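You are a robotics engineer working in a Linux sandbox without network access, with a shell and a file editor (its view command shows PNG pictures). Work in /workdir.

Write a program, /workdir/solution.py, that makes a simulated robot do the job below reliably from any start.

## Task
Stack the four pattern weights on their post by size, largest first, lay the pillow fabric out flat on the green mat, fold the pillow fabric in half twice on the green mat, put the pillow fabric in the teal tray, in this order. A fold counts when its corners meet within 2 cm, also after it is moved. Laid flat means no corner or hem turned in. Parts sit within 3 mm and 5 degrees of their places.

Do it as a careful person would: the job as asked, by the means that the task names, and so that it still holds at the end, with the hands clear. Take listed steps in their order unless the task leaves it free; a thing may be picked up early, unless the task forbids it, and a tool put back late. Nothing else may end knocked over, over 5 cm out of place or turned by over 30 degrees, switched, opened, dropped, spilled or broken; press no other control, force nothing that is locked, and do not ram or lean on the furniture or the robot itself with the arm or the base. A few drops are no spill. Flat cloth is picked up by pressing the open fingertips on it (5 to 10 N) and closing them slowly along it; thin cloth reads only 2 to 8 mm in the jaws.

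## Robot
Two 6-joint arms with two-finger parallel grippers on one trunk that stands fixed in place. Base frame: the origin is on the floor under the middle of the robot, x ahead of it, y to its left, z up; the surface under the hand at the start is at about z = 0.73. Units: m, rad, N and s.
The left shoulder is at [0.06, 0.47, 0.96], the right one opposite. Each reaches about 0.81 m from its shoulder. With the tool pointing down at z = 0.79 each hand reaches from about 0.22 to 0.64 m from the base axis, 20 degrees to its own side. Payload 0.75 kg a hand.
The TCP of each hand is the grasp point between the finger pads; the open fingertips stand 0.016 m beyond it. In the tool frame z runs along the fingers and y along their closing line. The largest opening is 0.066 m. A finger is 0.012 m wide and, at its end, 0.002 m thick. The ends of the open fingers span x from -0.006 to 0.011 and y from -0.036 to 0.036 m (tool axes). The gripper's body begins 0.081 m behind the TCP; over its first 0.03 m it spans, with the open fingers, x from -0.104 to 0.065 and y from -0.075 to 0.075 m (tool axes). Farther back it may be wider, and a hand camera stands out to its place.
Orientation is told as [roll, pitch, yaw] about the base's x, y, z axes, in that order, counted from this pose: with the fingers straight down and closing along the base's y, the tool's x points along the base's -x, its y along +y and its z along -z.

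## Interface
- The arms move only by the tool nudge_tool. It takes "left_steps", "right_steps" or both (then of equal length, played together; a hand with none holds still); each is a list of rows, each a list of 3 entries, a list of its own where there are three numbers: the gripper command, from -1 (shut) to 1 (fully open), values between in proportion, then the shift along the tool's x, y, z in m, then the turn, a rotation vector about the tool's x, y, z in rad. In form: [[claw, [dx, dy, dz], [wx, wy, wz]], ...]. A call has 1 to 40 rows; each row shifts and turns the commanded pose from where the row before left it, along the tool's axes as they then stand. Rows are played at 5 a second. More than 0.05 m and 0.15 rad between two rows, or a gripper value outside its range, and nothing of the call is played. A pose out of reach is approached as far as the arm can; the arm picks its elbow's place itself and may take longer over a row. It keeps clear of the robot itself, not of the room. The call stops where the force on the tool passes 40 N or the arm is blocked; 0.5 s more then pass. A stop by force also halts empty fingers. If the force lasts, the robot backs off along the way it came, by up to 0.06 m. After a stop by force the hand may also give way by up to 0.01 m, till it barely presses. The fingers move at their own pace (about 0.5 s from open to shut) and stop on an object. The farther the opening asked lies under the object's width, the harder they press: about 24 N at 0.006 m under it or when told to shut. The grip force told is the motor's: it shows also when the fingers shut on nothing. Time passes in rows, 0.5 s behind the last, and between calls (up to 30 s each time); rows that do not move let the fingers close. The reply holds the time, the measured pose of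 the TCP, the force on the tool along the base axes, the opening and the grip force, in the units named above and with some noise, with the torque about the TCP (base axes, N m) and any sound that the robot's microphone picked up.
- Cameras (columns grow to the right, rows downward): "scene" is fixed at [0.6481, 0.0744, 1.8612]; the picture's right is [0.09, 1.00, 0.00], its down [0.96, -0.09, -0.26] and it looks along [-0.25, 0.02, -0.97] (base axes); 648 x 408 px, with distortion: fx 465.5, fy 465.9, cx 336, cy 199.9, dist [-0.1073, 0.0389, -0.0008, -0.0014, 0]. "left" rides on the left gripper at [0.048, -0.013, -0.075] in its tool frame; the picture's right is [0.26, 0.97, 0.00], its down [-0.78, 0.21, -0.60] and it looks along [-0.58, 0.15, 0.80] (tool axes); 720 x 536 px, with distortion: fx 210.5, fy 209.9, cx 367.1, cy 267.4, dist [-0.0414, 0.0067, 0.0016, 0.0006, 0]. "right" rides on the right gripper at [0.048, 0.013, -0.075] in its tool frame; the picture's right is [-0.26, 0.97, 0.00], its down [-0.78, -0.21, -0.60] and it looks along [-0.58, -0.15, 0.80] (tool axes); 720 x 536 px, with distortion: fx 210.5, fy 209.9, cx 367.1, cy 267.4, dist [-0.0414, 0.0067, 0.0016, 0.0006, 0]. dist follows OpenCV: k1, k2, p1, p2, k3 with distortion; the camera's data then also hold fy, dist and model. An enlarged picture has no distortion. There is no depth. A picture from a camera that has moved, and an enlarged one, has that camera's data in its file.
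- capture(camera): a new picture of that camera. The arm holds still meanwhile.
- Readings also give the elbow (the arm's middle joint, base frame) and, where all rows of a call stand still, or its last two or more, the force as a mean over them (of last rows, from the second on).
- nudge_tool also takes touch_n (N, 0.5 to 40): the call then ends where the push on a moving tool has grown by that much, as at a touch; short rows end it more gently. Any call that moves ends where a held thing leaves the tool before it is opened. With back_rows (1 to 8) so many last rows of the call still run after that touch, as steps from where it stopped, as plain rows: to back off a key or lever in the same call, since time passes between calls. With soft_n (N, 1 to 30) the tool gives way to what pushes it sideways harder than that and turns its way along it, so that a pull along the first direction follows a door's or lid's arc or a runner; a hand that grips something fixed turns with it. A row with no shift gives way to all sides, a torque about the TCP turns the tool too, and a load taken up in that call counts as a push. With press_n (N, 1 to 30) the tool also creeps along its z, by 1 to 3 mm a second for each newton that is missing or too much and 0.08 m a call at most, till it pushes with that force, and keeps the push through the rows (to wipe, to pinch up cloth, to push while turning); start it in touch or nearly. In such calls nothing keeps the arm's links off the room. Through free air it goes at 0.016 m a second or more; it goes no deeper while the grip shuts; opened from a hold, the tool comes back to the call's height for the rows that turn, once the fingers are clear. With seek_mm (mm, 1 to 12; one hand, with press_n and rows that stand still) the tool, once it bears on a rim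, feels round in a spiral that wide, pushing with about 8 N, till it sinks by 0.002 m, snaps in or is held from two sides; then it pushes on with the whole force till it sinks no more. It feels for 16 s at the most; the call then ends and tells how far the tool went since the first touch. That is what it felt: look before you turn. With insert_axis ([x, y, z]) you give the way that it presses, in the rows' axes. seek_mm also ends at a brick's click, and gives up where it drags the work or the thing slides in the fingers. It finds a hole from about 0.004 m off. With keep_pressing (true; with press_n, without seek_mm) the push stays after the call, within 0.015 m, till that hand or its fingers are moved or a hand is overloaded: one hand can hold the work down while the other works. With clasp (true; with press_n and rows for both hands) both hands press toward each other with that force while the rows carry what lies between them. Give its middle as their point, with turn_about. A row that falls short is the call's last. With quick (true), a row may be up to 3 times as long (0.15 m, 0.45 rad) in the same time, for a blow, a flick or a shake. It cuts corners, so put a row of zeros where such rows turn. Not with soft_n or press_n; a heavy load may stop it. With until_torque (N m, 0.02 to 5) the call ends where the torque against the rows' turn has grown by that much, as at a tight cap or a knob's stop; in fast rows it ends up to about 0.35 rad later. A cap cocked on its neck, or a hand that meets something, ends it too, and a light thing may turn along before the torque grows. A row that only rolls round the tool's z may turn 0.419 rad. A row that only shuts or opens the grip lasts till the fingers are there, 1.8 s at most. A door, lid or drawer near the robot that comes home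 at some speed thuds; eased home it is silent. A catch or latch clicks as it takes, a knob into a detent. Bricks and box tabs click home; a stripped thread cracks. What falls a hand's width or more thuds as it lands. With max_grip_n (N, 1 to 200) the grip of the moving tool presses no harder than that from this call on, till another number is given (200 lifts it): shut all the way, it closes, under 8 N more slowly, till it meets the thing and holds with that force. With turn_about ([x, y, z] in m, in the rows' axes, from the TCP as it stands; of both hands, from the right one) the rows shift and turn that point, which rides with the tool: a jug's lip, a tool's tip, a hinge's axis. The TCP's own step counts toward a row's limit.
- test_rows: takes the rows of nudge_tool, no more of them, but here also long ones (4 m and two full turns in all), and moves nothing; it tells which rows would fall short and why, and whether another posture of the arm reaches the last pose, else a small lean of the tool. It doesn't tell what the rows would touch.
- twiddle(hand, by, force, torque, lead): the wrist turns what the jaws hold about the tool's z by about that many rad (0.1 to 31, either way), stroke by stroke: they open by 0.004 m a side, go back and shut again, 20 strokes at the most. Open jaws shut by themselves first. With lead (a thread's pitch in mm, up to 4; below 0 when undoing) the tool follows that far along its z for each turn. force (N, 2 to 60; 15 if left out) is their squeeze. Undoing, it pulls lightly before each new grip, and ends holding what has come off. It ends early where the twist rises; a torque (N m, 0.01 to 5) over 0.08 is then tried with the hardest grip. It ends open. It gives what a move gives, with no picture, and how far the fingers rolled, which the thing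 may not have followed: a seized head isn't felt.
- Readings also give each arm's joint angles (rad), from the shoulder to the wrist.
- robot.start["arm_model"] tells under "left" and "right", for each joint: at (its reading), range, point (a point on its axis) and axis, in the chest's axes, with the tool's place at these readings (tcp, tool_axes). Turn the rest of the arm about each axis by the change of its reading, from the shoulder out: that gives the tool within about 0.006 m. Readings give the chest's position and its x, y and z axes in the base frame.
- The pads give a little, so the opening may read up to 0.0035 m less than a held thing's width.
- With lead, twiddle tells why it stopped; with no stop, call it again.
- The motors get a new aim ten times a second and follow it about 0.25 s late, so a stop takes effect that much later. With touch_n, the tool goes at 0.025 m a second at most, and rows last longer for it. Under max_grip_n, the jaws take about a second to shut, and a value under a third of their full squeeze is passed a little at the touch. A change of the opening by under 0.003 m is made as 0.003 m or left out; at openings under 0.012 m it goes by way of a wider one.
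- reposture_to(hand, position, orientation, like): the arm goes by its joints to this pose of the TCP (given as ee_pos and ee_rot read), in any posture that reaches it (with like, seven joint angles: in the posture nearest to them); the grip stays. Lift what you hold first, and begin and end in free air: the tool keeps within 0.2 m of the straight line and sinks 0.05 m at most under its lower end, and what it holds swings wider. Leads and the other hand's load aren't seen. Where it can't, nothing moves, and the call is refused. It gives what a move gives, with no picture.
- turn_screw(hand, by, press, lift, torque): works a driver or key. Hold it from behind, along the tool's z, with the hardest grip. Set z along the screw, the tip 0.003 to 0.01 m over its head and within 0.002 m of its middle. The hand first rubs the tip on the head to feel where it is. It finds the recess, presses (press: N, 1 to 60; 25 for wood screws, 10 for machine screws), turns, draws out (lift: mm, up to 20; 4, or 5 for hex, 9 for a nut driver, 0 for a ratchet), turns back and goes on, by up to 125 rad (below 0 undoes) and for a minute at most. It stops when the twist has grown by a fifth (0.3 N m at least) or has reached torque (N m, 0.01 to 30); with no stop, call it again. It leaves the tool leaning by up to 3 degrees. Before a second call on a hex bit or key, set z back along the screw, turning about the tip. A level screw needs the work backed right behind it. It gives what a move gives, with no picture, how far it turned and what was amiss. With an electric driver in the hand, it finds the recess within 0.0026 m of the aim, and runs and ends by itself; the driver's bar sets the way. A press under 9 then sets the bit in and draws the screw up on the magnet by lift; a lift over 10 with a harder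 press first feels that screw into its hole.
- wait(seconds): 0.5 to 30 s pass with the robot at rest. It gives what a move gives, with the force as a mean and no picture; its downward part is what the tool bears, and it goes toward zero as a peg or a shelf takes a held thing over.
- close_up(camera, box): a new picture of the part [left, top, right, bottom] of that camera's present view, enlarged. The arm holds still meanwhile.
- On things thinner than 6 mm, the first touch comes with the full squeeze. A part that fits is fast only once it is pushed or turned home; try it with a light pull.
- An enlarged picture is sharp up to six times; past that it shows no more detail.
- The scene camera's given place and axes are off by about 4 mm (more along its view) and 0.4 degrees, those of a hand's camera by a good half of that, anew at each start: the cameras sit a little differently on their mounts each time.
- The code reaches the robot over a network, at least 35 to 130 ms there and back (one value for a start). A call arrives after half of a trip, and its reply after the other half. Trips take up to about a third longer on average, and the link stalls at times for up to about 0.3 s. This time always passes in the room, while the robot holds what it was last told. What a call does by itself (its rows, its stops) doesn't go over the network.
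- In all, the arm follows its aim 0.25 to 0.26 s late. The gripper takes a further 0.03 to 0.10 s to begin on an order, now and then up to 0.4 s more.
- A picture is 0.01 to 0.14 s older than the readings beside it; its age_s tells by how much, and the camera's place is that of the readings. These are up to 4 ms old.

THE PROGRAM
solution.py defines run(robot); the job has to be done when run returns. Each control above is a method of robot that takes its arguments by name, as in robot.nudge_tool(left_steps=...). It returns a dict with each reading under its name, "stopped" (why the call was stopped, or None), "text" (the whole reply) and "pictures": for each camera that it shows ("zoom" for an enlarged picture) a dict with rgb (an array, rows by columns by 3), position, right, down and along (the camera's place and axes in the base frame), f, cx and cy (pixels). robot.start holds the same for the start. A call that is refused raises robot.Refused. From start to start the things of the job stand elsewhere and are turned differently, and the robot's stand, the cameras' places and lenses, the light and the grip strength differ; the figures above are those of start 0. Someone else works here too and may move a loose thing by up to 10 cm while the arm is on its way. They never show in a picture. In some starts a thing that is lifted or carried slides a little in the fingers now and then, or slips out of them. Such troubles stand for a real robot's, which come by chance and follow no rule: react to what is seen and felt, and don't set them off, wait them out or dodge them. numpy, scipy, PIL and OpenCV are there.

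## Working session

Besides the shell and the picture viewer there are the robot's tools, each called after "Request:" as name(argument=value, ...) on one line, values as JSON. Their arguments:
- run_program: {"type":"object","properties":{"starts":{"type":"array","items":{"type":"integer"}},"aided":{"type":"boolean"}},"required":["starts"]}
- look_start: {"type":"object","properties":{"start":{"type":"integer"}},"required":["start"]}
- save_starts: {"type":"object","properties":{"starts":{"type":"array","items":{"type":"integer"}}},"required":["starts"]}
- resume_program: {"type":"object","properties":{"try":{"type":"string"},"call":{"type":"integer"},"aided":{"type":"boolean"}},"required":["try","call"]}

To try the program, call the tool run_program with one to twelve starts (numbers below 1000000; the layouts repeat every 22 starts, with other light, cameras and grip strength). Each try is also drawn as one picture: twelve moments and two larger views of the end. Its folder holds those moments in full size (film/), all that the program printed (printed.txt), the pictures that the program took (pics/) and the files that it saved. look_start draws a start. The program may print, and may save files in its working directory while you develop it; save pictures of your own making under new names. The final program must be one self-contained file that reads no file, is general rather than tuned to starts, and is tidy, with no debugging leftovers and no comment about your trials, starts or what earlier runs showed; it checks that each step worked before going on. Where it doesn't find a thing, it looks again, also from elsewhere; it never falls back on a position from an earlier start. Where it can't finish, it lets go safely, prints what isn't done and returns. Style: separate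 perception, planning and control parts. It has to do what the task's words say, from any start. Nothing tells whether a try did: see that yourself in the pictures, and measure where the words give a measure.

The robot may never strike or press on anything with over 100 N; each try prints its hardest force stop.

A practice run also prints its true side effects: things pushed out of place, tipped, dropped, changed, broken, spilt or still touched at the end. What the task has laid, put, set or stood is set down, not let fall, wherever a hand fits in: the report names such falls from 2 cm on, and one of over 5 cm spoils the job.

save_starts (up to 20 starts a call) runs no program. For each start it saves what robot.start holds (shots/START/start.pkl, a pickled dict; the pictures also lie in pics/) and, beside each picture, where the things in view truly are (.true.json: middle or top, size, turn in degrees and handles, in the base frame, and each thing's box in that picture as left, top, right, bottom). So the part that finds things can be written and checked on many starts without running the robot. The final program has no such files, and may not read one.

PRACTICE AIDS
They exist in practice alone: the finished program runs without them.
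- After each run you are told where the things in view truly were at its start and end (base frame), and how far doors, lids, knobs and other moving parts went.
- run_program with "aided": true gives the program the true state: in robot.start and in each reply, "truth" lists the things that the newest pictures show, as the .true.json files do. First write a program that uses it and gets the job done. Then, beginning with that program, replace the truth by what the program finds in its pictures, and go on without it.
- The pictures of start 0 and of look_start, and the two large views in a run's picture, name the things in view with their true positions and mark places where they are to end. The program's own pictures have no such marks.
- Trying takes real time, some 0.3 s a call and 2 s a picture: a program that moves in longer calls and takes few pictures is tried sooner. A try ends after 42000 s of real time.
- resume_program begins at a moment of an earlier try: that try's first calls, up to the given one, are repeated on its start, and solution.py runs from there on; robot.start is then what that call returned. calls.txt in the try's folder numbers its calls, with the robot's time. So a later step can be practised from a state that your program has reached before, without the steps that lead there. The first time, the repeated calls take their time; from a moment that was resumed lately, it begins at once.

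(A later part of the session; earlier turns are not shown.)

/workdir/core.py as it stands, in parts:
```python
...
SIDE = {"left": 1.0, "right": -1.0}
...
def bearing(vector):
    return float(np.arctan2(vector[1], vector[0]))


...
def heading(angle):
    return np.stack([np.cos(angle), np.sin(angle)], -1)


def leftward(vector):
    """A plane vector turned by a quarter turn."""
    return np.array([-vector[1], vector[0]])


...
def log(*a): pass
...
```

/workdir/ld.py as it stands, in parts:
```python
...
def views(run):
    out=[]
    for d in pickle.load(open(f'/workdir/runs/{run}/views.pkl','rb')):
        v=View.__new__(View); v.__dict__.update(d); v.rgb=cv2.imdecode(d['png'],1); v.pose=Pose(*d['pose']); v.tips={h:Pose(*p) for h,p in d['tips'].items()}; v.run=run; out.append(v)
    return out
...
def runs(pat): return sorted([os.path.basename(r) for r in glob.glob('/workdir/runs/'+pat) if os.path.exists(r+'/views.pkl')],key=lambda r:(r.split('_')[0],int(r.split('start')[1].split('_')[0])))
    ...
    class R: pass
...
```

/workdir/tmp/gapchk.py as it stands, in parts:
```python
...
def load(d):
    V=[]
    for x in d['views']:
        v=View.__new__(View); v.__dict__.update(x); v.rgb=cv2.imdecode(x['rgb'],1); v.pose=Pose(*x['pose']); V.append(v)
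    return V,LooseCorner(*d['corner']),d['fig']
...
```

```bash
cd /workdir && cat tmp/tr.py; python3 tmp/tr.py 153 154 155 156 164 2>&1 | cut -c1-220; grep -n "def plan_scoop" -A22 src/*.py; grep -n "def plan_tray_entry" -A16 src/*.py
```

```text
import sys,re; sys.path.insert(0,'/workdir')
from ld import *
ss=lambda v:'['+','.join(f'{x:3.0f}' for x in np.ravel(v))+']'
for r in sum((runs(p+'_*') for p in sys.argv[1:]),[]):
    L=open(f'runs/{r}/log.txt').read().splitlines(); num=lambda l:int(l[1:].split()[0])
    F=[num(l) for l in L if re.search(r'NOTE in -?\d',l)]
    if not F: continue
    V=pickle.load(open(f'runs/{r}/views.pkl','rb')); T=lambda n:[v for v in V if v['n']<=n][-1]['truth']['pillow fabric']
    last=-99
    for n in F:
        if n-last<20: last=n; continue
        last=n
        p=[l for l in L if 'PINCHED' in l and num(l)<n][-1]; g=[num(l) for l in L if 'NOTE gap' in l and num(l)<num(p)]
        if not g: continue
        side=[l.split()[4] for l in L if re.search('NOTE (right|left) 0',l) and num(l)<n][-1]
        f0=max(num(l) for l in L if 'NOTE near' in l and num(l)<n); tries=sum('PINCHED' in l and g0<num(l)<n for g0 in [min(num(l) for l in L if 'NOTE gap' in l and num(l)>f0)] for l in L)
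        C0=1000*np.array(T(f0)['own_corners']); k=np.argsort(C0[:,0]); c0,c3=sorted(k[:2],key=lambda i:C0[i,0]); c1,c2=sorted(k[2:],key=lambda i:abs(i-c0)==2)
        out=[]
        for m in (g[-1],num(p)+1,n):
            f=T(m); C=1000*np.array(f['own_corners']); d=1000*np.array(f['centre'][:2])-C[:,:2].mean(0); a=heading(bearing(d)-SIDE[side]*0.62); R=np.array([a,-SIDE[side]*leftward(a)])
            out.append('0'+ss(R@(C[c0]-C[c2])[:2])+'3'+ss(R@(C[c3]-C[c2])[:2])+'1'+ss(R@(C[c1]-C[c2])[:2]))
        print(r[:3],r.split('start')[1],g[-1],side[0],tries,p.split()[-1],*out,sep=' ')
154 91 323 r 1 0.0035 0[-11, -8]3[ -7, -0]1[  5, -6] 0[ -8, -6]3[ -6, -1]1[  6, -6] 0[  2,  0]3[ -1, -0]1[  3, -4]
154 92 330 r 1 0.0045 0[  6,  8]3[ 11,  9]1[ 13, -3] 0[  6,  9]3[ 10,  8]1[ 13, -3] 0[ 15, 18]3[ 15, 16]1[  6, -5]
154 92 1030 l 1 0.0045 0[ 10,  5]3[  7, -2]1[ 11,  3] 0[ 11,  4]3[  7, -3]1[ 12,  2] 0[  8,  4]3[  5, -2]1[  4,  0]
154 94 369 r 2 0.0038 0[ -2, -4]3[ -2, -3]1[  9, -5] 0[ -3, -1]3[ -2, -2]1[  9, -4] 0[  8,  7]3[  9,  4]1[  8, -2]
154 95 327 r 1 0.004 0[163,-32]3[ 14,  4]1[  9, -9] 0[163,-29]3[ 15,  5]1[ 10, -8] 0[  9,  9]3[  7,  7]1[  5, -5]
154 96 558 r 4 0.0044 0[  6,  7]3[  7,  6]1[  2,-23] 0[ 14, 12]3[  6,  7]1[  1,-22] 0[ 30, 19]3[ 24, 16]1[ -1,-24]
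154 99 372 r 2 0.004 0[  5,  7]3[  4,  6]1[  9, -7] 0[ 14, 12]3[ 12, 10]1[ 10, -6] 0[ 30, 24]3[ 31, 23]1[  3, -5]
154 174 367 r 2 0.0041 0[  5,  7]3[  3,  3]1[  7, -4] 0[ 13,  8]3[ 11,  6]1[  7, -4] 0[ 26, 17]3[ 26, 15]1[  2, -5]
156 203 286 r 3 0.0048 0[  5, -4]3[  4, -6]1[ 12, -6] 0[  4, -4]3[  3, -6]1[ 11, -5] 0[  9,  1]3[  7, -2]1[ 12, -3]
156 204 379 r 1 0.005 0[ -9, -6]3[-10, -5]1[  6,-10] 0[ -8, -2]3[-10, -5]1[  5,-10] 0[ -5,  4]3[ -6,  1]1[  4, -8]
156 205 287 r 1 0.0043 0[ -8,  6]3[ -2,  9]1[  7,-11] 0[ -5,  9]3[ -1, 11]1[  6,-10] 0[ 22, 31]3[  2,  8]1[  5, -9]
156 207 336 r 3 0.0036 0[  5,  4]3[  5,  2]1[ 10, -3] 0[  5,  4]3[  4,  2]1[ 10, -3] 0[  8,  6]3[  6,  3]1[  4, -4]
156 211 331 r 4 0.0035 0[  4, -5]3[  5, -6]1[ 13, -0] 0[  3, -5]3[  5, -7]1[ 13, -1] 0[ 13,  2]3[ 13, -0]1[  2, -3]
164 221 586 r 1 0.0051 0[ 13, 10]3[ 13,  4]1[ 12,  1] 0[ 14, 10]3[ 13,  4]1[ 12,  1] 0[ 20, 14]3[ 15,  8]1[  6,  0]
164 224 307 r 4 0.0044 0[ -1, -5]3[ -0,-12]1[ 10, -5] 0[  1, -4]3[ -0,-12]1[ 10, -5] 0[  8,  4]3[  7, -4]1[  6, -4]
164 225 360 r 4 0.0039 0[  4,  1]3[  1,  1]1[  7, -9] 0[  3,  2]3[  0,  1]1[  6, -9] 0[ 20,  8]3[ 22,  7]1[  2, -7]
164 226 546 r 1 0.0042 0[  4, -9]3[  4,-12]1[ 11, -3] 0[  5,-10]3[  5,-12]1[ 11, -3] 0[  9, -5]3[  5,-10]1[  3, -2]
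164 227 400 r 1 0.004 0[ -8,  2]3[-11,  3]1[  2, -8] 0[  0, 11]3[-11,  4]1[  4, -8] 0[ 13, 29]3[-10,  7]1[  1, -8]
164 228 286 r 3 0.005 0[ -0, -6]3[ -3, -5]1[  6, -7] 0[ -0, -6]3[ -3, -5]1[  7, -7] 0[  6,  2]3[  4,  2]1[  4, -7]
164 229 287 r 1 0.0043 0[ -9, -1]3[ -5, -5]1[  8, -6] 0[ -3,  2]3[ -5, -5]1[  8, -6] 0[ 13, 18]3[ -2,  4]1[  6, -6]
src/40_fabric_plan.py:59:def plan_scoop(arm, table, seen, side, width):
src/40_fabric_plan.py-60-    """The pose with one fingertip on the mat before the packet's closed end, and the other on its four layers.
src/40_fabric_plan.py-61-    These hold together best away from its open side, which is given."""
src/40_fabric_plan.py-62-    ahead, way = seen.box.axes.T
src/40_fabric_plan.py-63-    end = seen.nearest(seen.rim_toward(way) - 0.02 * SIDE[side] * ahead)
src/40_fabric_plan.py-64-    point, axes = plan_pinch(arm, table, end + (0.005 - width / 2) * way, ahead, width, 0.0)[0]
src/40_fabric_plan.py-65-    return Pose(point, turn(-0.06 * np.r_[ahead, 0]) @ axes)
src/40_fabric_plan.py-66-
src/40_fabric_plan.py-67-
src/40_fabric_plan.py-68-def plan_tray_entry(tray, side):
src/40_fabric_plan.py-69-    """The poses through which the hand draws the packet over the tray's nearer end wall and onto its floor.
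src/40_fabric_plan.py-70-
src/40_fabric_plan.py-71-    Its open side, which is given, keeps away from the side wall. The fingers end up leaning, so that they clear
src/40_fabric_plan.py-72-    the far wall and the held end falls outward."""
src/40_fabric_plan.py-73-    ahead = tray.axes[:, 0]
src/40_fabric_plan.py-74-    return [Pose(above(tray.place((-0.02 * SIDE[side], past - tray.size[1] / 2)), height), turn(lean * np.r_[ahead, 0]) @ hand_axes(ahead))
src/40_fabric_plan.py-75-            for past, height, lean in ((-0.05, 0.09, 0.0), (0.04, 0.1, 0.0), (0.15, 0.09, 0.2), (0.205, 0.03, 0.35), (0.207, 0.013, 0.35))]
src/40_fabric_plan.py-76-
src/40_fabric_plan.py-77-
src/40_fabric_plan.py-78-def plan_heap_grip(arms, table, seen, tried):
src/40_fabric_plan.py-79-    """The hand and the place on its rim by which to lift a heap of fabric, away from places tried in vain.
src/40_fabric_plan.py-80-
src/40_fabric_plan.py-81-    In the basket the fingers have most room at the middle of a side. Fabric that lies folded is taken well inside
src/40_fabric_plan.py:68:def plan_tray_entry(tray, side):
src/40_fabric_plan.py-69-    """The poses through which the hand draws the packet over the tray's nearer end wall and onto its floor.
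src/40_fabric_plan.py-70-
src/40_fabric_plan.py-71-    Its open side, which is given, keeps away from the side wall. The fingers end up leaning, so that they clear
src/40_fabric_plan.py-72-    the far wall and the held end falls outward."""
src/40_fabric_plan.py-73-    ahead = tray.axes[:, 0]
src/40_fabric_plan.py-74-    return [Pose(above(tray.place((-0.02 * SIDE[side], past - tray.size[1] / 2)), height), turn(lean * np.r_[ahead, 0]) @ hand_axes(ahead))
src/40_fabric_plan.py-75-            for past, height, lean in ((-0.05, 0.09, 0.0), (0.04, 0.1, 0.0), (0.15, 0.09, 0.2), (0.205, 0.03, 0.35), (0.207, 0.013, 0.35))]
src/40_fabric_plan.py-76-
src/40_fabric_plan.py-77-
src/40_fabric_plan.py-78-def plan_heap_grip(arms, table, seen, tried):
src/40_fabric_plan.py-79-    """The hand and the place on its rim by which to lift a heap of fabric, away from places tried in vain.
src/40_fabric_plan.py-80-
src/40_fabric_plan.py-81-    In the basket the fingers have most room at the middle of a side. Fabric that lies folded is taken well inside
src/40_fabric_plan.py-82-    its rim, where the fingertips meet the uppermost layer alone."""
src/40_fabric_plan.py-83-    tips = seen.corners() + seen.tips()
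src/40_fabric_plan.py-84-    if table.vessel_at(seen.middle) == "basket":
```

```bash
cd /workdir && cat > tmp/sc.py <<'EOF'
import sys,re; sys.path.insert(0,'/workdir')
from ld import *
ss=lambda v:'['+','.join(f'{x:3.0f}' for x in np.ravel(v))+']'
for r in sum((runs(p+'_*') for p in sys.argv[1:]),[]):
    L=open(f'runs/{r}/log.txt').read().splitlines(); num=lambda l:int(l[1:].split()[0])
    if not any('NOTE gap' in l for l in L): continue
    V=pickle.load(open(f'runs/{r}/views.pkl','rb')); W=lambda n:[v for v in V if v['n']<=n][-1]
    stage=None
    for i,l in enumerate(L):
        if not l.startswith('['): continue
        n=num(l)
        if re.search('NOTE (right|left) 0',l): side=l.split()[4]
        if 'NOTE near' in l:
            C0=1000*np.array(W(n)['truth']['pillow fabric']['own_corners']); k=np.argsort(C0[:,0]); c0,c3=sorted(k[:2],key=lambda i:C0[i,0]); c1,c2=sorted(k[2:],key=lambda i:abs(i-c0)==2)
        if 'NOTE gap' in l and stage!='tray': stage='even'; g=n
        if 'MISHAP' in l or 'FLAT' in l: stage=None
        if re.search(r'NOTE in -?\d',l): stage='tray'
        if 'PINCHED' in l and stage=='even':
            nxt=[x for x in L[i+1:] if 'NOTE FOLD' in x]
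            f=W(g)['truth']['pillow fabric']; C=1000*np.array(f['own_corners']); d=1000*np.array(f['centre'][:2])-C[:,:2].mean(0); a=heading(bearing(d)-SIDE[side]*0.62); R=np.array([a,-SIDE[side]*leftward(a)])
            rel=lambda m,R=R:(lambda C:np.array([R@(C[j]-C[c2])[:2] for j in (c0,c3)]))(1000*np.array(W(m)['truth']['pillow fabric']['own_corners']))
            P=1000*np.array(W(n+1)['truth']['pillow fabric']['own_corners'])
            tray=bool(nxt) and any(re.search(r'NOTE in -?\d',x) and num(x)==num(nxt[0]) for x in L)
            if tray:
                f2=W(num(nxt[0]))['truth']['pillow fabric']; C2=1000*np.array(f2['own_corners']); d=1000*np.array(f2['centre'][:2])-C2[:,:2].mean(0); a2=heading(bearing(d)-SIDE[side]*0.62); R2=np.array([a2,-SIDE[side]*leftward(a2)])
            else: R2=R
            print(r[:3],r.split('start')[1],g,side[0],'top',round(1000*f['top_z']-730),'o',l.split()[-1],'was',ss(rel(g)),'c2',ss(R@(P[c2]-C[c2])[:2]),'pinch',ss(rel(n+1)-rel(g)),'TRAY' if tray else 'back',ss(rel(num(nxt[0]),R2)-rel(g)) if nxt else '')
EOF
python3 tmp/sc.py 152 153 154 155 156 164 2>&1 | cut -c1-220
```

```text
152 69 505 r top 23 o 0.004 was [ 10, -0,  4, -3] c2 [ -6,  3] pinch [ -1, -1, -1,  0] TRAY [  4,  2,  4,  2]
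152 75 315 r top 22 o 0.0039 was [ -5, -9, -5, -8] c2 [ -6, -5] pinch [  2,  0,  1,  0] TRAY [  9,  3,  9,  1]
152 78 373 r top 24 o 0.0058 was [  7,  7, 13,  3] c2 [ -1, -3] pinch [  0,  1,  0,  0] back [  7,  5,  1,  1]
152 78 423 r top 24 o 0.0034 was [  1, 16, 11, 17] c2 [ -9,  1] pinch [  4,  2,  1,  1] TRAY [ 11,  4,  4,  2]
152 79 312 r top 25 o 0.0038 was [  0,  8,  3,  6] c2 [-11,-12] pinch [  1,  1, -1,  0] TRAY [  4,  2,  3,  0]
154 91 323 r top 27 o 0.0035 was [-11, -8, -7, -0] c2 [ -3, -0] pinch [  4,  2,  1,  0] TRAY [ 13,  8,  6,  0]
154 92 330 r top 22 o 0.0045 was [  6,  8, 11,  9] c2 [ -5, -4] pinch [  0,  1, -1,  0] TRAY [  9, 10,  4,  7]
154 92 1030 l top 28 o 0.0045 was [ 10,  5,  7, -2] c2 [-13,  6] pinch [  1, -1,  0, -1] TRAY [ -2, -1, -2,  1]
154 94 334 r top 25 o 0.0097 was [ -8, -7, -5, -4] c2 [ -4, -1] pinch [  1,  0,  0, -1] back [  7,  2,  3,  0]
154 94 369 r top 26 o 0.0038 was [ -2, -4, -2, -3] c2 [-16, -9] pinch [ -1,  3, -0,  1] TRAY [ 10, 11, 11,  7]
154 95 327 r top 48 o 0.004 was [163,-32, 14,  4] c2 [ -5,-12] pinch [  0, 10, -0,  1] TRAY [-154, 42, -7,  3]
154 96 414 r top 25 o 0.0092 was [  9,  5,  5,  5] c2 [ -1,  3] pinch [ -0, -1,  1, -0] back [  2, -0,  1, -0]
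154 96 447 r top 25 o 0.01 was [  8,  4,  5,  5] c2 [ -4, -0] pinch [  0,  1,  0,  1] back [  4,  2,  1,  1]
154 96 510 r top 30 o 0.0059 was [  7,  4,  4,  4] c2 [ -5,  2] pinch [  7,  1,  2,  1] back [ 12,  2,  6,  1]
154 96 558 r top 29 o 0.0044 was [  6,  7,  7,  6] c2 [-18, -3] pinch [  8,  5, -1,  1] TRAY [ 24, 12, 17, 10]
154 99 336 r top 24 o 0.0076 was [  0,  5,  4,  5] c2 [ -5, -5] pinch [  2,  2,  0,  1] back [  5,  3,  0,  1]
154 99 372 r top 24 o 0.004 was [  5,  7,  4,  6] c2 [-10, -5] pinch [  9,  5,  8,  4] TRAY [ 25, 17, 27, 17]
154 174 305 r top 26 o 0.0078 was [  1,  3, -1,  0] c2 [ -3, -3] pinch [  1, -0,  1,  1] back [  7,  3,  4,  3]
154 174 367 r top 26 o 0.0041 was [  5,  7,  3,  3] c2 [ -9,  0] pinch [  8,  1,  9,  2] TRAY [ 22, 10, 23, 12]
156 203 234 r top 27 o 0.0093 was [ -2, -6,  3, -6] c2 [ -3,  0] pinch [  2,  1, -1,  0] back [  6,  1, -0, -1]
156 203 252 r top 26 o 0.0096 was [  4, -5,  3, -7] c2 [  1,  3] pinch [ -1,  1, -1,  1] back [  1, -0,  0,  1]
156 203 286 r top 26 o 0.0048 was [  5, -4,  4, -6] c2 [  1,  1] pinch [ -1,  0, -1,  0] TRAY [  4,  5,  3,  3]
156 204 379 r top 25 o 0.005 was [ -9, -6,-10, -5] c2 [ -1, -0] pinch [  1,  4,  0,  0] TRAY [  3, 10,  3,  6]
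156 205 287 r top 28 o 0.0043 was [ -8,  6, -2,  9] c2 [ -1,  2] pinch [  3,  3,  1,  2] TRAY [ 29, 24,  4, -1]
156 207 253 r top 27 o 0.009 was [  8,  5,  4,  2] c2 [ -1,  1] pinch [  0,  0,  0,  0] back [  1, -0,  1, -0]
156 207 302 r top 28 o 0.0094 was [  6,  5,  5,  3] c2 [  1,  6] pinch [ -1, -1, -1, -1] back [  0, -2,  0, -1]
156 207 336 r top 27 o 0.0036 was [  5,  4,  5,  2] c2 [  1,  1] pinch [  0,  0, -1, -0] TRAY [  3,  2,  1,  1]
156 211 229 r top 22 o 0.0096 was [  2, -6,  7, -9] c2 [ -6,  2] pinch [  1, -0, -1,  0] back [  5,  2, -1,  1]
156 211 262 r top 23 o 0.0098 was [  4, -5,  6, -6] c2 [ -2,  5] pinch [ -0, -1, -0, -1] back [  3, -0,  0,  0]
156 211 297 r top 23 o 0.0094 was [  6, -5,  5, -7] c2 [ -1,  2] pinch [  0,  0,  0,  0] back [  0,  0,  0,  0]
156 211 331 r top 24 o 0.0035 was [  4, -5,  5, -6] c2 [  5,  5] pinch [ -2, -0, -1, -1] TRAY [  9,  6,  8,  5]
164 221 586 r top 25 o 0.0051 was [ 13, 10, 13,  4] c2 [ -1, -1] pinch [  1, -0,  0,  0] TRAY [  7,  5,  2,  4]
164 223 761 r top 31 o 0.0098 was [  5, -2,  9, -2] c2 [ -0,  2] pinch [  0,  0, -1, -0] back [  2,  1, -1,  2]
164 223 825 r top 29 o 0.0101 was [  3,  4, 11,  3] c2 [ -5,  2] pinch [  2,  1,  0,  0] back [  2,  0, -0,  1]
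164 223 874 r top 29 o 0.0105 was [  2,  9, 12,  9] c2 [ -1,  1] pinch [  1,  0,  0, -1] back [  5,  3, -0,  1]
164 223 923 r top 28 o 0.0101 was [  3, 20, 11, 15] c2 [-14,-12] pinch [ -0,  1, -0,  1] back [  3, -1, -0,  1]
164 223 942 r top 28 o 0.0101 was [  8, 18, 12, 16] c2 [ -2, -2] pinch [ -0,  1, -0,  1] back [  2,  0,  0,  0]
164 223 977 r top 29 o 0.0105 was [  1, 18, 11, 15] c2 [ -5, -5] pinch [  1,  0, -0,  1] back [  5,  0, -0,  1]
164 224 251 r top 28 o 0.0114 was [ -5, -7, -2,-12] c2 [ -5,  1] pinch [  0,  0,  0,  0] back [  3,  2,  0,  0]
164 224 270 r top 28 o 0.0105 was [ -2, -5, -2,-12] c2 [ -5,  5] pinch [  0,  0,  0,  0] back [  1, -0,  1, -0]
164 224 288 r top 28 o 0.0104 was [ -1, -5, -1,-12] c2 [  0,  1] pinch [ -1,  0, -1,  0] back [  0,  0,  0,  0]
164 224 307 r top 28 o 0.0044 was [ -1, -5, -0,-12] c2 [  2,  3] pinch [  2,  1,  0,  0] TRAY [  9,  9,  7,  8]
164 225 243 r top 26 o 0.009 was [  1, -2, -1,  0] c2 [  1,  1] pinch [  0,  0,  0,  0] back [  2, -0,  1, -1]
164 225 292 r top 27 o 0.0099 was [  2, -1,  0,  0] c2 [ -2,  2] pinch [  1, -0,  1, -0] back [  2,  1,  1, -0]
164 225 341 r top 27 o 0.009 was [  3,  2,  1,  1] c2 [  1,  1] pinch [  0,  0,  0,  0] back [  1, -0,  0,  0]
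164 225 360 r top 27 o 0.0039 was [  4,  1,  1,  1] c2 [  1,  3] pinch [ -1,  0, -1,  0] TRAY [ 16,  7, 21,  6]
164 226 546 r top 25 o 0.0042 was [  4, -9,  4,-12] c2 [ -5, -5] pinch [  1, -1,  1,  0] TRAY [  5,  4,  1,  2]
164 227 400 r top 27 o 0.004 was [ -8,  2,-11,  3] c2 [ -4,  2] pinch [  9,  9, -0,  1] TRAY [ 21, 27,  2,  4]
164 228 233 r top 24 o 0.0101 was [ -2, -7, -4, -6] c2 [ -2,  1] pinch [ -1,  0, -1,  0] back [  1, -0,  0,  0]
164 228 252 r top 23 o 0.0096 was [ -1, -7, -4, -6] c2 [ -3,  2] pinch [  0,  1,  0,  1] back [  1, -0,  0,  0]
164 228 286 r top 24 o 0.005 was [ -0, -6, -3, -5] c2 [ -1,  1] pinch [  0,  0,  0,  0] TRAY [  7,  8,  7,  7]
164 229 287 r top 23 o 0.0043 was [ -9, -1, -5, -5] c2 [ -5,  2] pinch [  6,  3,  0,  0] TRAY [ 22, 19,  3,  9]
```

```bash
cd /workdir && for r in 156_start205 164_start227 164_start229 154_start91 156_start204 164_start228 164_start224 156_start211 164_start225; do echo "== $r"; grep -E "NOTE (gap|near|MISHAP|DONE|in [0-9-])|NOTE (right|left) 0" runs/$r/log.txt | awk '/MISHAP/{print; exit} {print}' | cut -c1-130; done
```

```text
== 156_start205
[211 305s 675r] NOTE right 0-3[-11,5,7]1-2[-7,11,0]
[216 316s 684r] NOTE near [11,-5,-7]
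[257 379s 832r] NOTE gap 10 [8,-5,6] true 23 [[9,-5,14],[9,14,1],[3,4,1],[4,1,16]]
[273 401s 859r] NOTE gap 16 [4,-1,16] true 22 [[4,0,13],[8,18,1],[2,7,1],[2,1,13]]
[287 422s 897r] NOTE gap 9 [4,-1,1] true 23 [[1,-2,7],[15,16,0],[8,5,1],[7,-4,6]]
[302 449s 973r] NOTE in 1
[306 455s 976r] NOTE gap 36 [19,-28,15] true 50 [[22,-21,29],[5,19,5],[0,10,5],[2,2,18]]
[317 466s 987r] NOTE in 1
[321 472s 991r] NOTE gap 36 [24,-26,8] true 49 [[25,-19,29],[9,21,5],[4,12,5],[5,2,18]]
[332 483s 1002r] NOTE in 1
[336 489s 1006r] NOTE gap 33 [22,-24,14] true 48 [[23,-17,28],[8,23,5],[3,14,5],[4,5,18]]
[336 489s 1006r] NOTE MISHAP the fabric's corners have parted in the tray
== 164_start227
[325 525s 2040r] NOTE right 0-3[-11,7,-4]1-2[-14,0,0]
[330 535s 2049r] NOTE near [-11,7,-4]
[370 600s 2244r] NOTE gap 8 [6,2,6] true 16 [[8,0,11],[10,10,1],[7,2,1],[0,-2,3]]
[386 623s 2281r] NOTE gap 8 [1,4,7] true 19 [[2,3,11],[14,9,0],[12,0,1],[-1,-1,4]]
[400 645s 2327r] NOTE gap 4 [-1,3,2] true 18 [[2,0,2],[12,10,0],[10,2,1],[-1,-2,1]]
[415 672s 2407r] NOTE in 8
[419 679s 2412r] NOTE gap 32 [18,-23,4] true 39 [[20,-24,5],[8,13,5],[7,5,5],[-2,-3,5]]
[419 679s 2412r] NOTE MISHAP the fabric's corners have parted in the tray
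== 164_start229
[212 310s 974r] NOTE right 0-3[-9,4,-1]1-2[-11,5,0]
[217 321s 984r] NOTE near [-9,4,-1]
[257 382s 1194r] NOTE gap 27 [21,-14,11] true 26 [[20,-17,10],[16,-8,1],[7,-14,2],[0,0,6]]
[272 403s 1233r] NOTE gap 17 [2,2,18] true 21 [[2,0,14],[15,7,0],[7,-1,1],[0,5,5]]
[287 426s 1300r] NOTE gap 12 [2,0,13] true 19 [[0,-1,7],[17,4,1],[9,-2,2],[4,3,5]]
[302 453s 1427r] NOTE in 6
[306 460s 1431r] NOTE gap 23 [16,-14,9] true 26 [[15,-15,12],[8,9,5],[2,3,5],[0,-1,10]]
[317 474s 1478r] NOTE in 6
[321 480s 1483r] NOTE gap 22 [14,-14,2] true 30 [[14,-16,10],[8,13,5],[2,7,5],[1,0,16]]
[332 494s 1523r] NOTE in 4
[336 500s 1527r] NOTE gap 19 [14,-11,0] true 31 [[13,-13,8],[6,17,5],[0,10,5],[1,-1,12]]
[336 500s 1527r] NOTE MISHAP the fabric's corners have parted in the tray
== 154_start91
[244 313s 633r] NOTE right 0-3[-10,3,0]1-2[-10,3,0]
[249 323s 642r] NOTE near [-10,3,0]
[291 386s 788r] NOTE gap 28 [26,-5,11] true 30 [[27,-6,13],[15,-1,1],[6,-5,2],[0,-1,2]]
[306 406s 821r] NOTE gap 16 [1,2,11] true 20 [[3,0,12],[19,-3,1],[9,-7,2],[4,-4,3]]
[323 429s 864r] NOTE gap 9 [-1,-1,1] true 17 [[-1,-1,1],[16,-3,1],[11,-9,1],[4,-8,1]]
[339 456s 950r] NOTE in 6
[343 462s 955r] NOTE gap 7 [3,0,11] true 6 [[3,-1,8],[4,3,5],[1,-1,5],[0,-1,6]]
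[343 462s 955r] NOTE DONE 462
== 156_start204
[289 415s 954r] NOTE right 0-3[-5,4,-2]1-2[-5,11,-3]
[294 426s 962r] NOTE near [-5,4,-2]
[349 503s 1141r] NOTE gap 18 [10,-6,15] true 15 [[8,-8,12],[11,1,1],[7,-9,1],[0,-2,2]]
[365 525s 1169r] NOTE gap 19 [3,2,19] true 18 [[2,0,13],[15,4,1],[10,-6,1],[4,0,3]]
[379 544s 1203r] NOTE gap 15 [3,0,12] true 16 [[1,-1,3],[15,3,1],[10,-7,2],[0,-2,1]]
[394 570s 1260r] NOTE in 7
[398 577s 1264r] NOTE gap 10 [3,-2,15] true 16 [[1,-4,10],[10,9,5],[6,1,6],[0,-1,5]]
[398 577s 1264r] NOTE DONE 577
== 164_start228
[142 210s 656r] NOTE right 0-3[-8,4,0]1-2[-11,3,0]
[147 221s 666r] NOTE near [-8,4,0]
[189 282s 873r] NOTE gap 37 [32,-10,16] true 35 [[30,-12,14],[12,-4,1],[5,-11,1],[-1,-1,2]]
[204 305s 924r] NOTE gap 13 [4,1,13] true 14 [[3,0,13],[10,0,1],[4,-6,2],[0,-1,2]]
[218 326s 984r] NOTE gap 11 [9,-1,8] true 11 [[8,-2,8],[11,1,1],[4,-7,2],[0,-2,2]]
[233 347s 1029r] NOTE gap 9 [2,1,6] true 11 [[1,0,9],[9,1,1],[3,-7,2],[-1,-1,2]]
[252 376s 1131r] NOTE gap 9 [3,1,8] true 10 [[2,0,8],[9,1,1],[3,-7,2],[-1,-1,2]]
[271 404s 1215r] NOTE gap 8 [4,1,6] true 10 [[4,0,8],[10,1,1],[4,-7,2],[0,-1,2]]
[286 426s 1252r] NOTE gap 9 [3,1,7] true 10 [[2,0,8],[9,1,1],[3,-6,2],[0,-1,2]]
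[301 454s 1373r] NOTE in 6
[305 460s 1378r] NOTE gap 16 [9,-3,18] true 14 [[7,-3,16],[4,6,5],[1,-1,6],[5,-3,7]]
[315 472s 1428r] NOTE in 7
[319 478s 1432r] NOTE gap 14 [7,-4,16] true 11 [[5,-4,12],[4,5,5],[0,-1,6],[11,-2,7]]
[614 909s 3347r] NOTE MISHAP the fabric shows no long hem
== 164_start224
[175 252s 775r] NOTE right 0-3[-11,2,0]1-2[-10,3,0]
[180 262s 785r] NOTE near [-11,2,0]
[222 325s 1012r] NOTE gap 28 [24,5,15] true 26 [[21,2,9],[10,2,1],[-1,-2,1],[1,16,2]]
[237 347s 1065r] NOTE gap 21 [5,3,19] true 19 [[1,0,13],[16,-4,1],[6,-9,1],[4,3,2]]
[251 366s 1121r] NOTE gap 13 [0,2,6] true 16 [[1,-1,7],[16,-3,1],[6,-8,1],[5,4,2]]
[270 394s 1209r] NOTE gap 10 [-1,3,5] true 14 [[1,-1,9],[12,-1,1],[3,-6,2],[2,6,3]]
[288 421s 1283r] NOTE gap 10 [0,2,5] true 14 [[2,-1,9],[13,0,1],[3,-6,2],[3,6,3]]
[307 448s 1371r] NOTE gap 12 [0,3,9] true 14 [[1,0,9],[12,0,1],[2,-5,2],[1,7,3]]
[322 476s 1478r] NOTE in 6
[326 482s 1482r] NOTE gap 14 [8,-2,17] true 13 [[9,-4,15],[6,4,5],[0,-1,6],[7,4,7]]
== 156_start211
[152 217s 526r] NOTE right 0-3[-14,2,-2]1-2[-17,-8,2]
[157 228s 533r] NOTE near [-14,2,-2]
[199 292s 665r] NOTE gap 25 [20,0,16] true 24 [[19,0,14],[12,-2,1],[-1,-2,1],[6,4,4]]
[215 313s 693r] NOTE gap 12 [5,5,10] true 16 [[6,5,13],[13,-2,1],[-1,-1,1],[6,3,4]]
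[229 333s 725r] NOTE gap 7 [1,6,3] true 12 [[1,4,2],[11,-1,1],[-1,-2,1],[6,7,2]]
[247 360s 783r] NOTE gap 9 [7,5,4] true 12 [[7,3,3],[12,-1,1],[0,-1,1],[6,7,2]]
[262 381s 809r] NOTE gap 9 [4,5,6] true 13 [[3,3,3],[12,-2,1],[-1,-2,1],[5,4,2]]
[282 409s 872r] NOTE gap 9 [7,5,5] true 13 [[6,3,3],[12,-2,1],[-1,-2,1],[5,4,2]]
[297 429s 898r] NOTE gap 8 [6,5,4] true 13 [[6,3,3],[12,-1,1],[-1,-2,1],[5,5,2]]
[316 456s 961r] NOTE gap 8 [7,4,2] true 12 [[6,2,3],[12,-3,1],[0,-3,1],[5,4,2]]
[331 477s 986r] NOTE gap 7 [4,5,2] true 13 [[4,3,3],[12,-1,1],[-1,-1,1],[5,4,2]]
[347 505s 1075r] NOTE in 10
[351 511s 1079r] NOTE gap 14 [14,-1,6] true 13 [[13,-3,7],[2,2,5],[0,-1,6],[13,-1,6]]
[351 511s 1079r] NOTE DONE 511
== 164_start225
[151 233s 704r] NOTE right 0-3[-8,2,2]1-2[-7,10,0]
[156 244s 714r] NOTE near [8,-2,-2]
[197 310s 974r] NOTE gap 9 [6,4,6] true 11 [[8,1,4],[7,8,1],[-1,-1,2],[-1,2,2]]
[213 334s 1027r] NOTE gap 10 [1,3,8] true 11 [[2,1,5],[7,6,1],[1,-4,2],[0,0,2]]
[227 355s 1091r] NOTE gap 20 [7,2,19] true 15 [[7,-1,13],[8,7,1],[1,-2,2],[-1,0,2]]
[243 377s 1140r] NOTE gap 13 [1,4,13] true 14 [[1,2,12],[7,8,1],[0,-1,2],[-1,-1,2]]
[262 408s 1222r] NOTE gap 13 [1,4,14] true 14 [[2,2,13],[6,8,1],[0,-1,2],[0,0,3]]
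[276 433s 1309r] NOTE gap 18 [5,4,18] true 14 [[5,0,12],[6,8,1],[0,-1,2],[-1,0,2]]
[292 456s 1353r] NOTE gap 15 [2,4,15] true 13 [[2,1,11],[6,8,1],[0,-1,2],[0,-1,3]]
[311 486s 1440r] NOTE gap 11 [2,3,11] true 13 [[4,0,11],[7,8,1],[0,-1,2],[1,-1,3]]
[325 506s 1478r] NOTE gap 7 [6,3,4] true 11 [[8,-1,3],[6,9,1],[-1,0,1],[0,-1,2]]
[341 529s 1510r] NOTE gap 4 [0,2,4] true 11 [[2,-2,3],[6,9,1],[-1,0,2],[0,-1,2]]
[360 559s 1572r] NOTE gap 5 [0,2,5] true 11 [[3,-1,3],[6,9,1],[-1,0,1],[0,-1,2]]
[375 587s 1697r] NOTE in 5
[379 594s 1702r] NOTE gap 24 [19,-6,15] true 24 [[20,-9,10],[2,6,5],[0,-1,5],[22,-8,7]]
[389 608s 1762r] NOTE in 4
[393 615s 1767r] NOTE gap 27 [23,-8,7] true 28 [[24,-11,7],[2,6,5],[0,-1,5],[20,-8,6]]
[407 632s 1836r] NOTE in 6
[411 639s 1841r] NOTE gap 25 [21,-10,11] true 28 [[22,-11,7],[1,6,5],[-1,-1,5],[19,-8,6]]
[411 639s 1841r] NOTE MISHAP the fabric's corners have parted in the tray
```

```bash
cd /workdir && cat tmp/hv.py; python3 - <<'EOF'
import sys; sys.path.insert(0,'/workdir')
from ld import *
for r in ('164_start227',):
    print([(v.n,v.hand) for v in views(r) if 384<v.n<421])
EOF
```

```text
import sys; sys.path.insert(0,'/workdir')
from ld import *
# hv.py NNN cols start:a-b,...  hand views (upright crop) and zoomed scene views, with true corners
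ims=[];lab=[]; cols=int(sys.argv[2]); w=1920//cols; R=float(os.environ.get('R',0.13))
for a in sys.argv[3:]:
    *rr,s,ns=a.split(':'); sys.argv[1]=(rr or [sys.argv[1]])[0]; r=glob.glob(f'/workdir/runs/{sys.argv[1]}_start{s}')+glob.glob(f'/workdir/runs/{sys.argv[1]}_start{s}_*'); r=os.path.basename(r[0]); K=state(r)['keep']; V=views(r)
    for n in ns.split(','):
        a,b=map(int,(n.split('-')*2)[:2])
        for v in V:
            if not a<=v.n<=b or (not v.hand and (v.focal[0]<560 or os.environ.get("H"))): continue
            f=v.truth.get('pillow fabric'); C=np.array(f['own_corners'])+K['off'] if f else []
            if v.hand:
                im=v.rgb.copy(); Q=[np.ravel(v.pixels(c)) for c in C]
                if np.any(v.distortion): im=im[40:340,170:570]; Q=[q-[170,40] for q in Q]
                Q=[(np.array(im.shape[1::-1])-1-q)*w/im.shape[1] for q in Q]; im=cv2.resize(im[::-1,::-1],(w,w*im.shape[0]//im.shape[1]),interpolation=cv2.INTER_CUBIC)
            else:
                mid=hit_level(v.pose.point,v.rays(np.array([v.rgb.shape[1::-1]])/2))[0]; span=min(R*2,abs(v.pose.point[2]-.73)*v.rgb.shape[0]/2/v.focal[0]*1.15)
                t=TopView(v,mid,span,2*span/w); im=t.rgb[w//8:-w//8-1,:w].copy(); Q=[((hit_level(v.pose.point,(c-v.pose.point)[None])[0]-t.origin)/t.step)[::-1]-[0,w//8] for c in C]
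            for k,(q,c) in enumerate(zip(Q,C)):
                q=tuple(int(x) for x in np.clip(q,-999,9999)); cv2.circle(im,q,2,(0,0,255),-1); cv2.putText(im,f'{k}',(q[0]+3,q[1]-2),0,0.45,(0,255,255),1,cv2.LINE_AA)
            ims.append(im); lab.append(f'{s}:{v.n} {(v.hand or " ")[0]}')
sheet(ims,cols,labels=lab)
[(386, 'right'), (394, None), (395, None), (396, None), (398, 'right'), (400, 'right'), (407, 'left'), (408, None), (413, None), (414, None), (415, None), (417, 'left'), (419, 'left')]
```

```bash
cd /workdir && R=0.17 python3 tmp/hv.py 164 4 227:396,407,415,417 229:283,294,302,304 226:542,552,561,563
```

```text
(no output)
```

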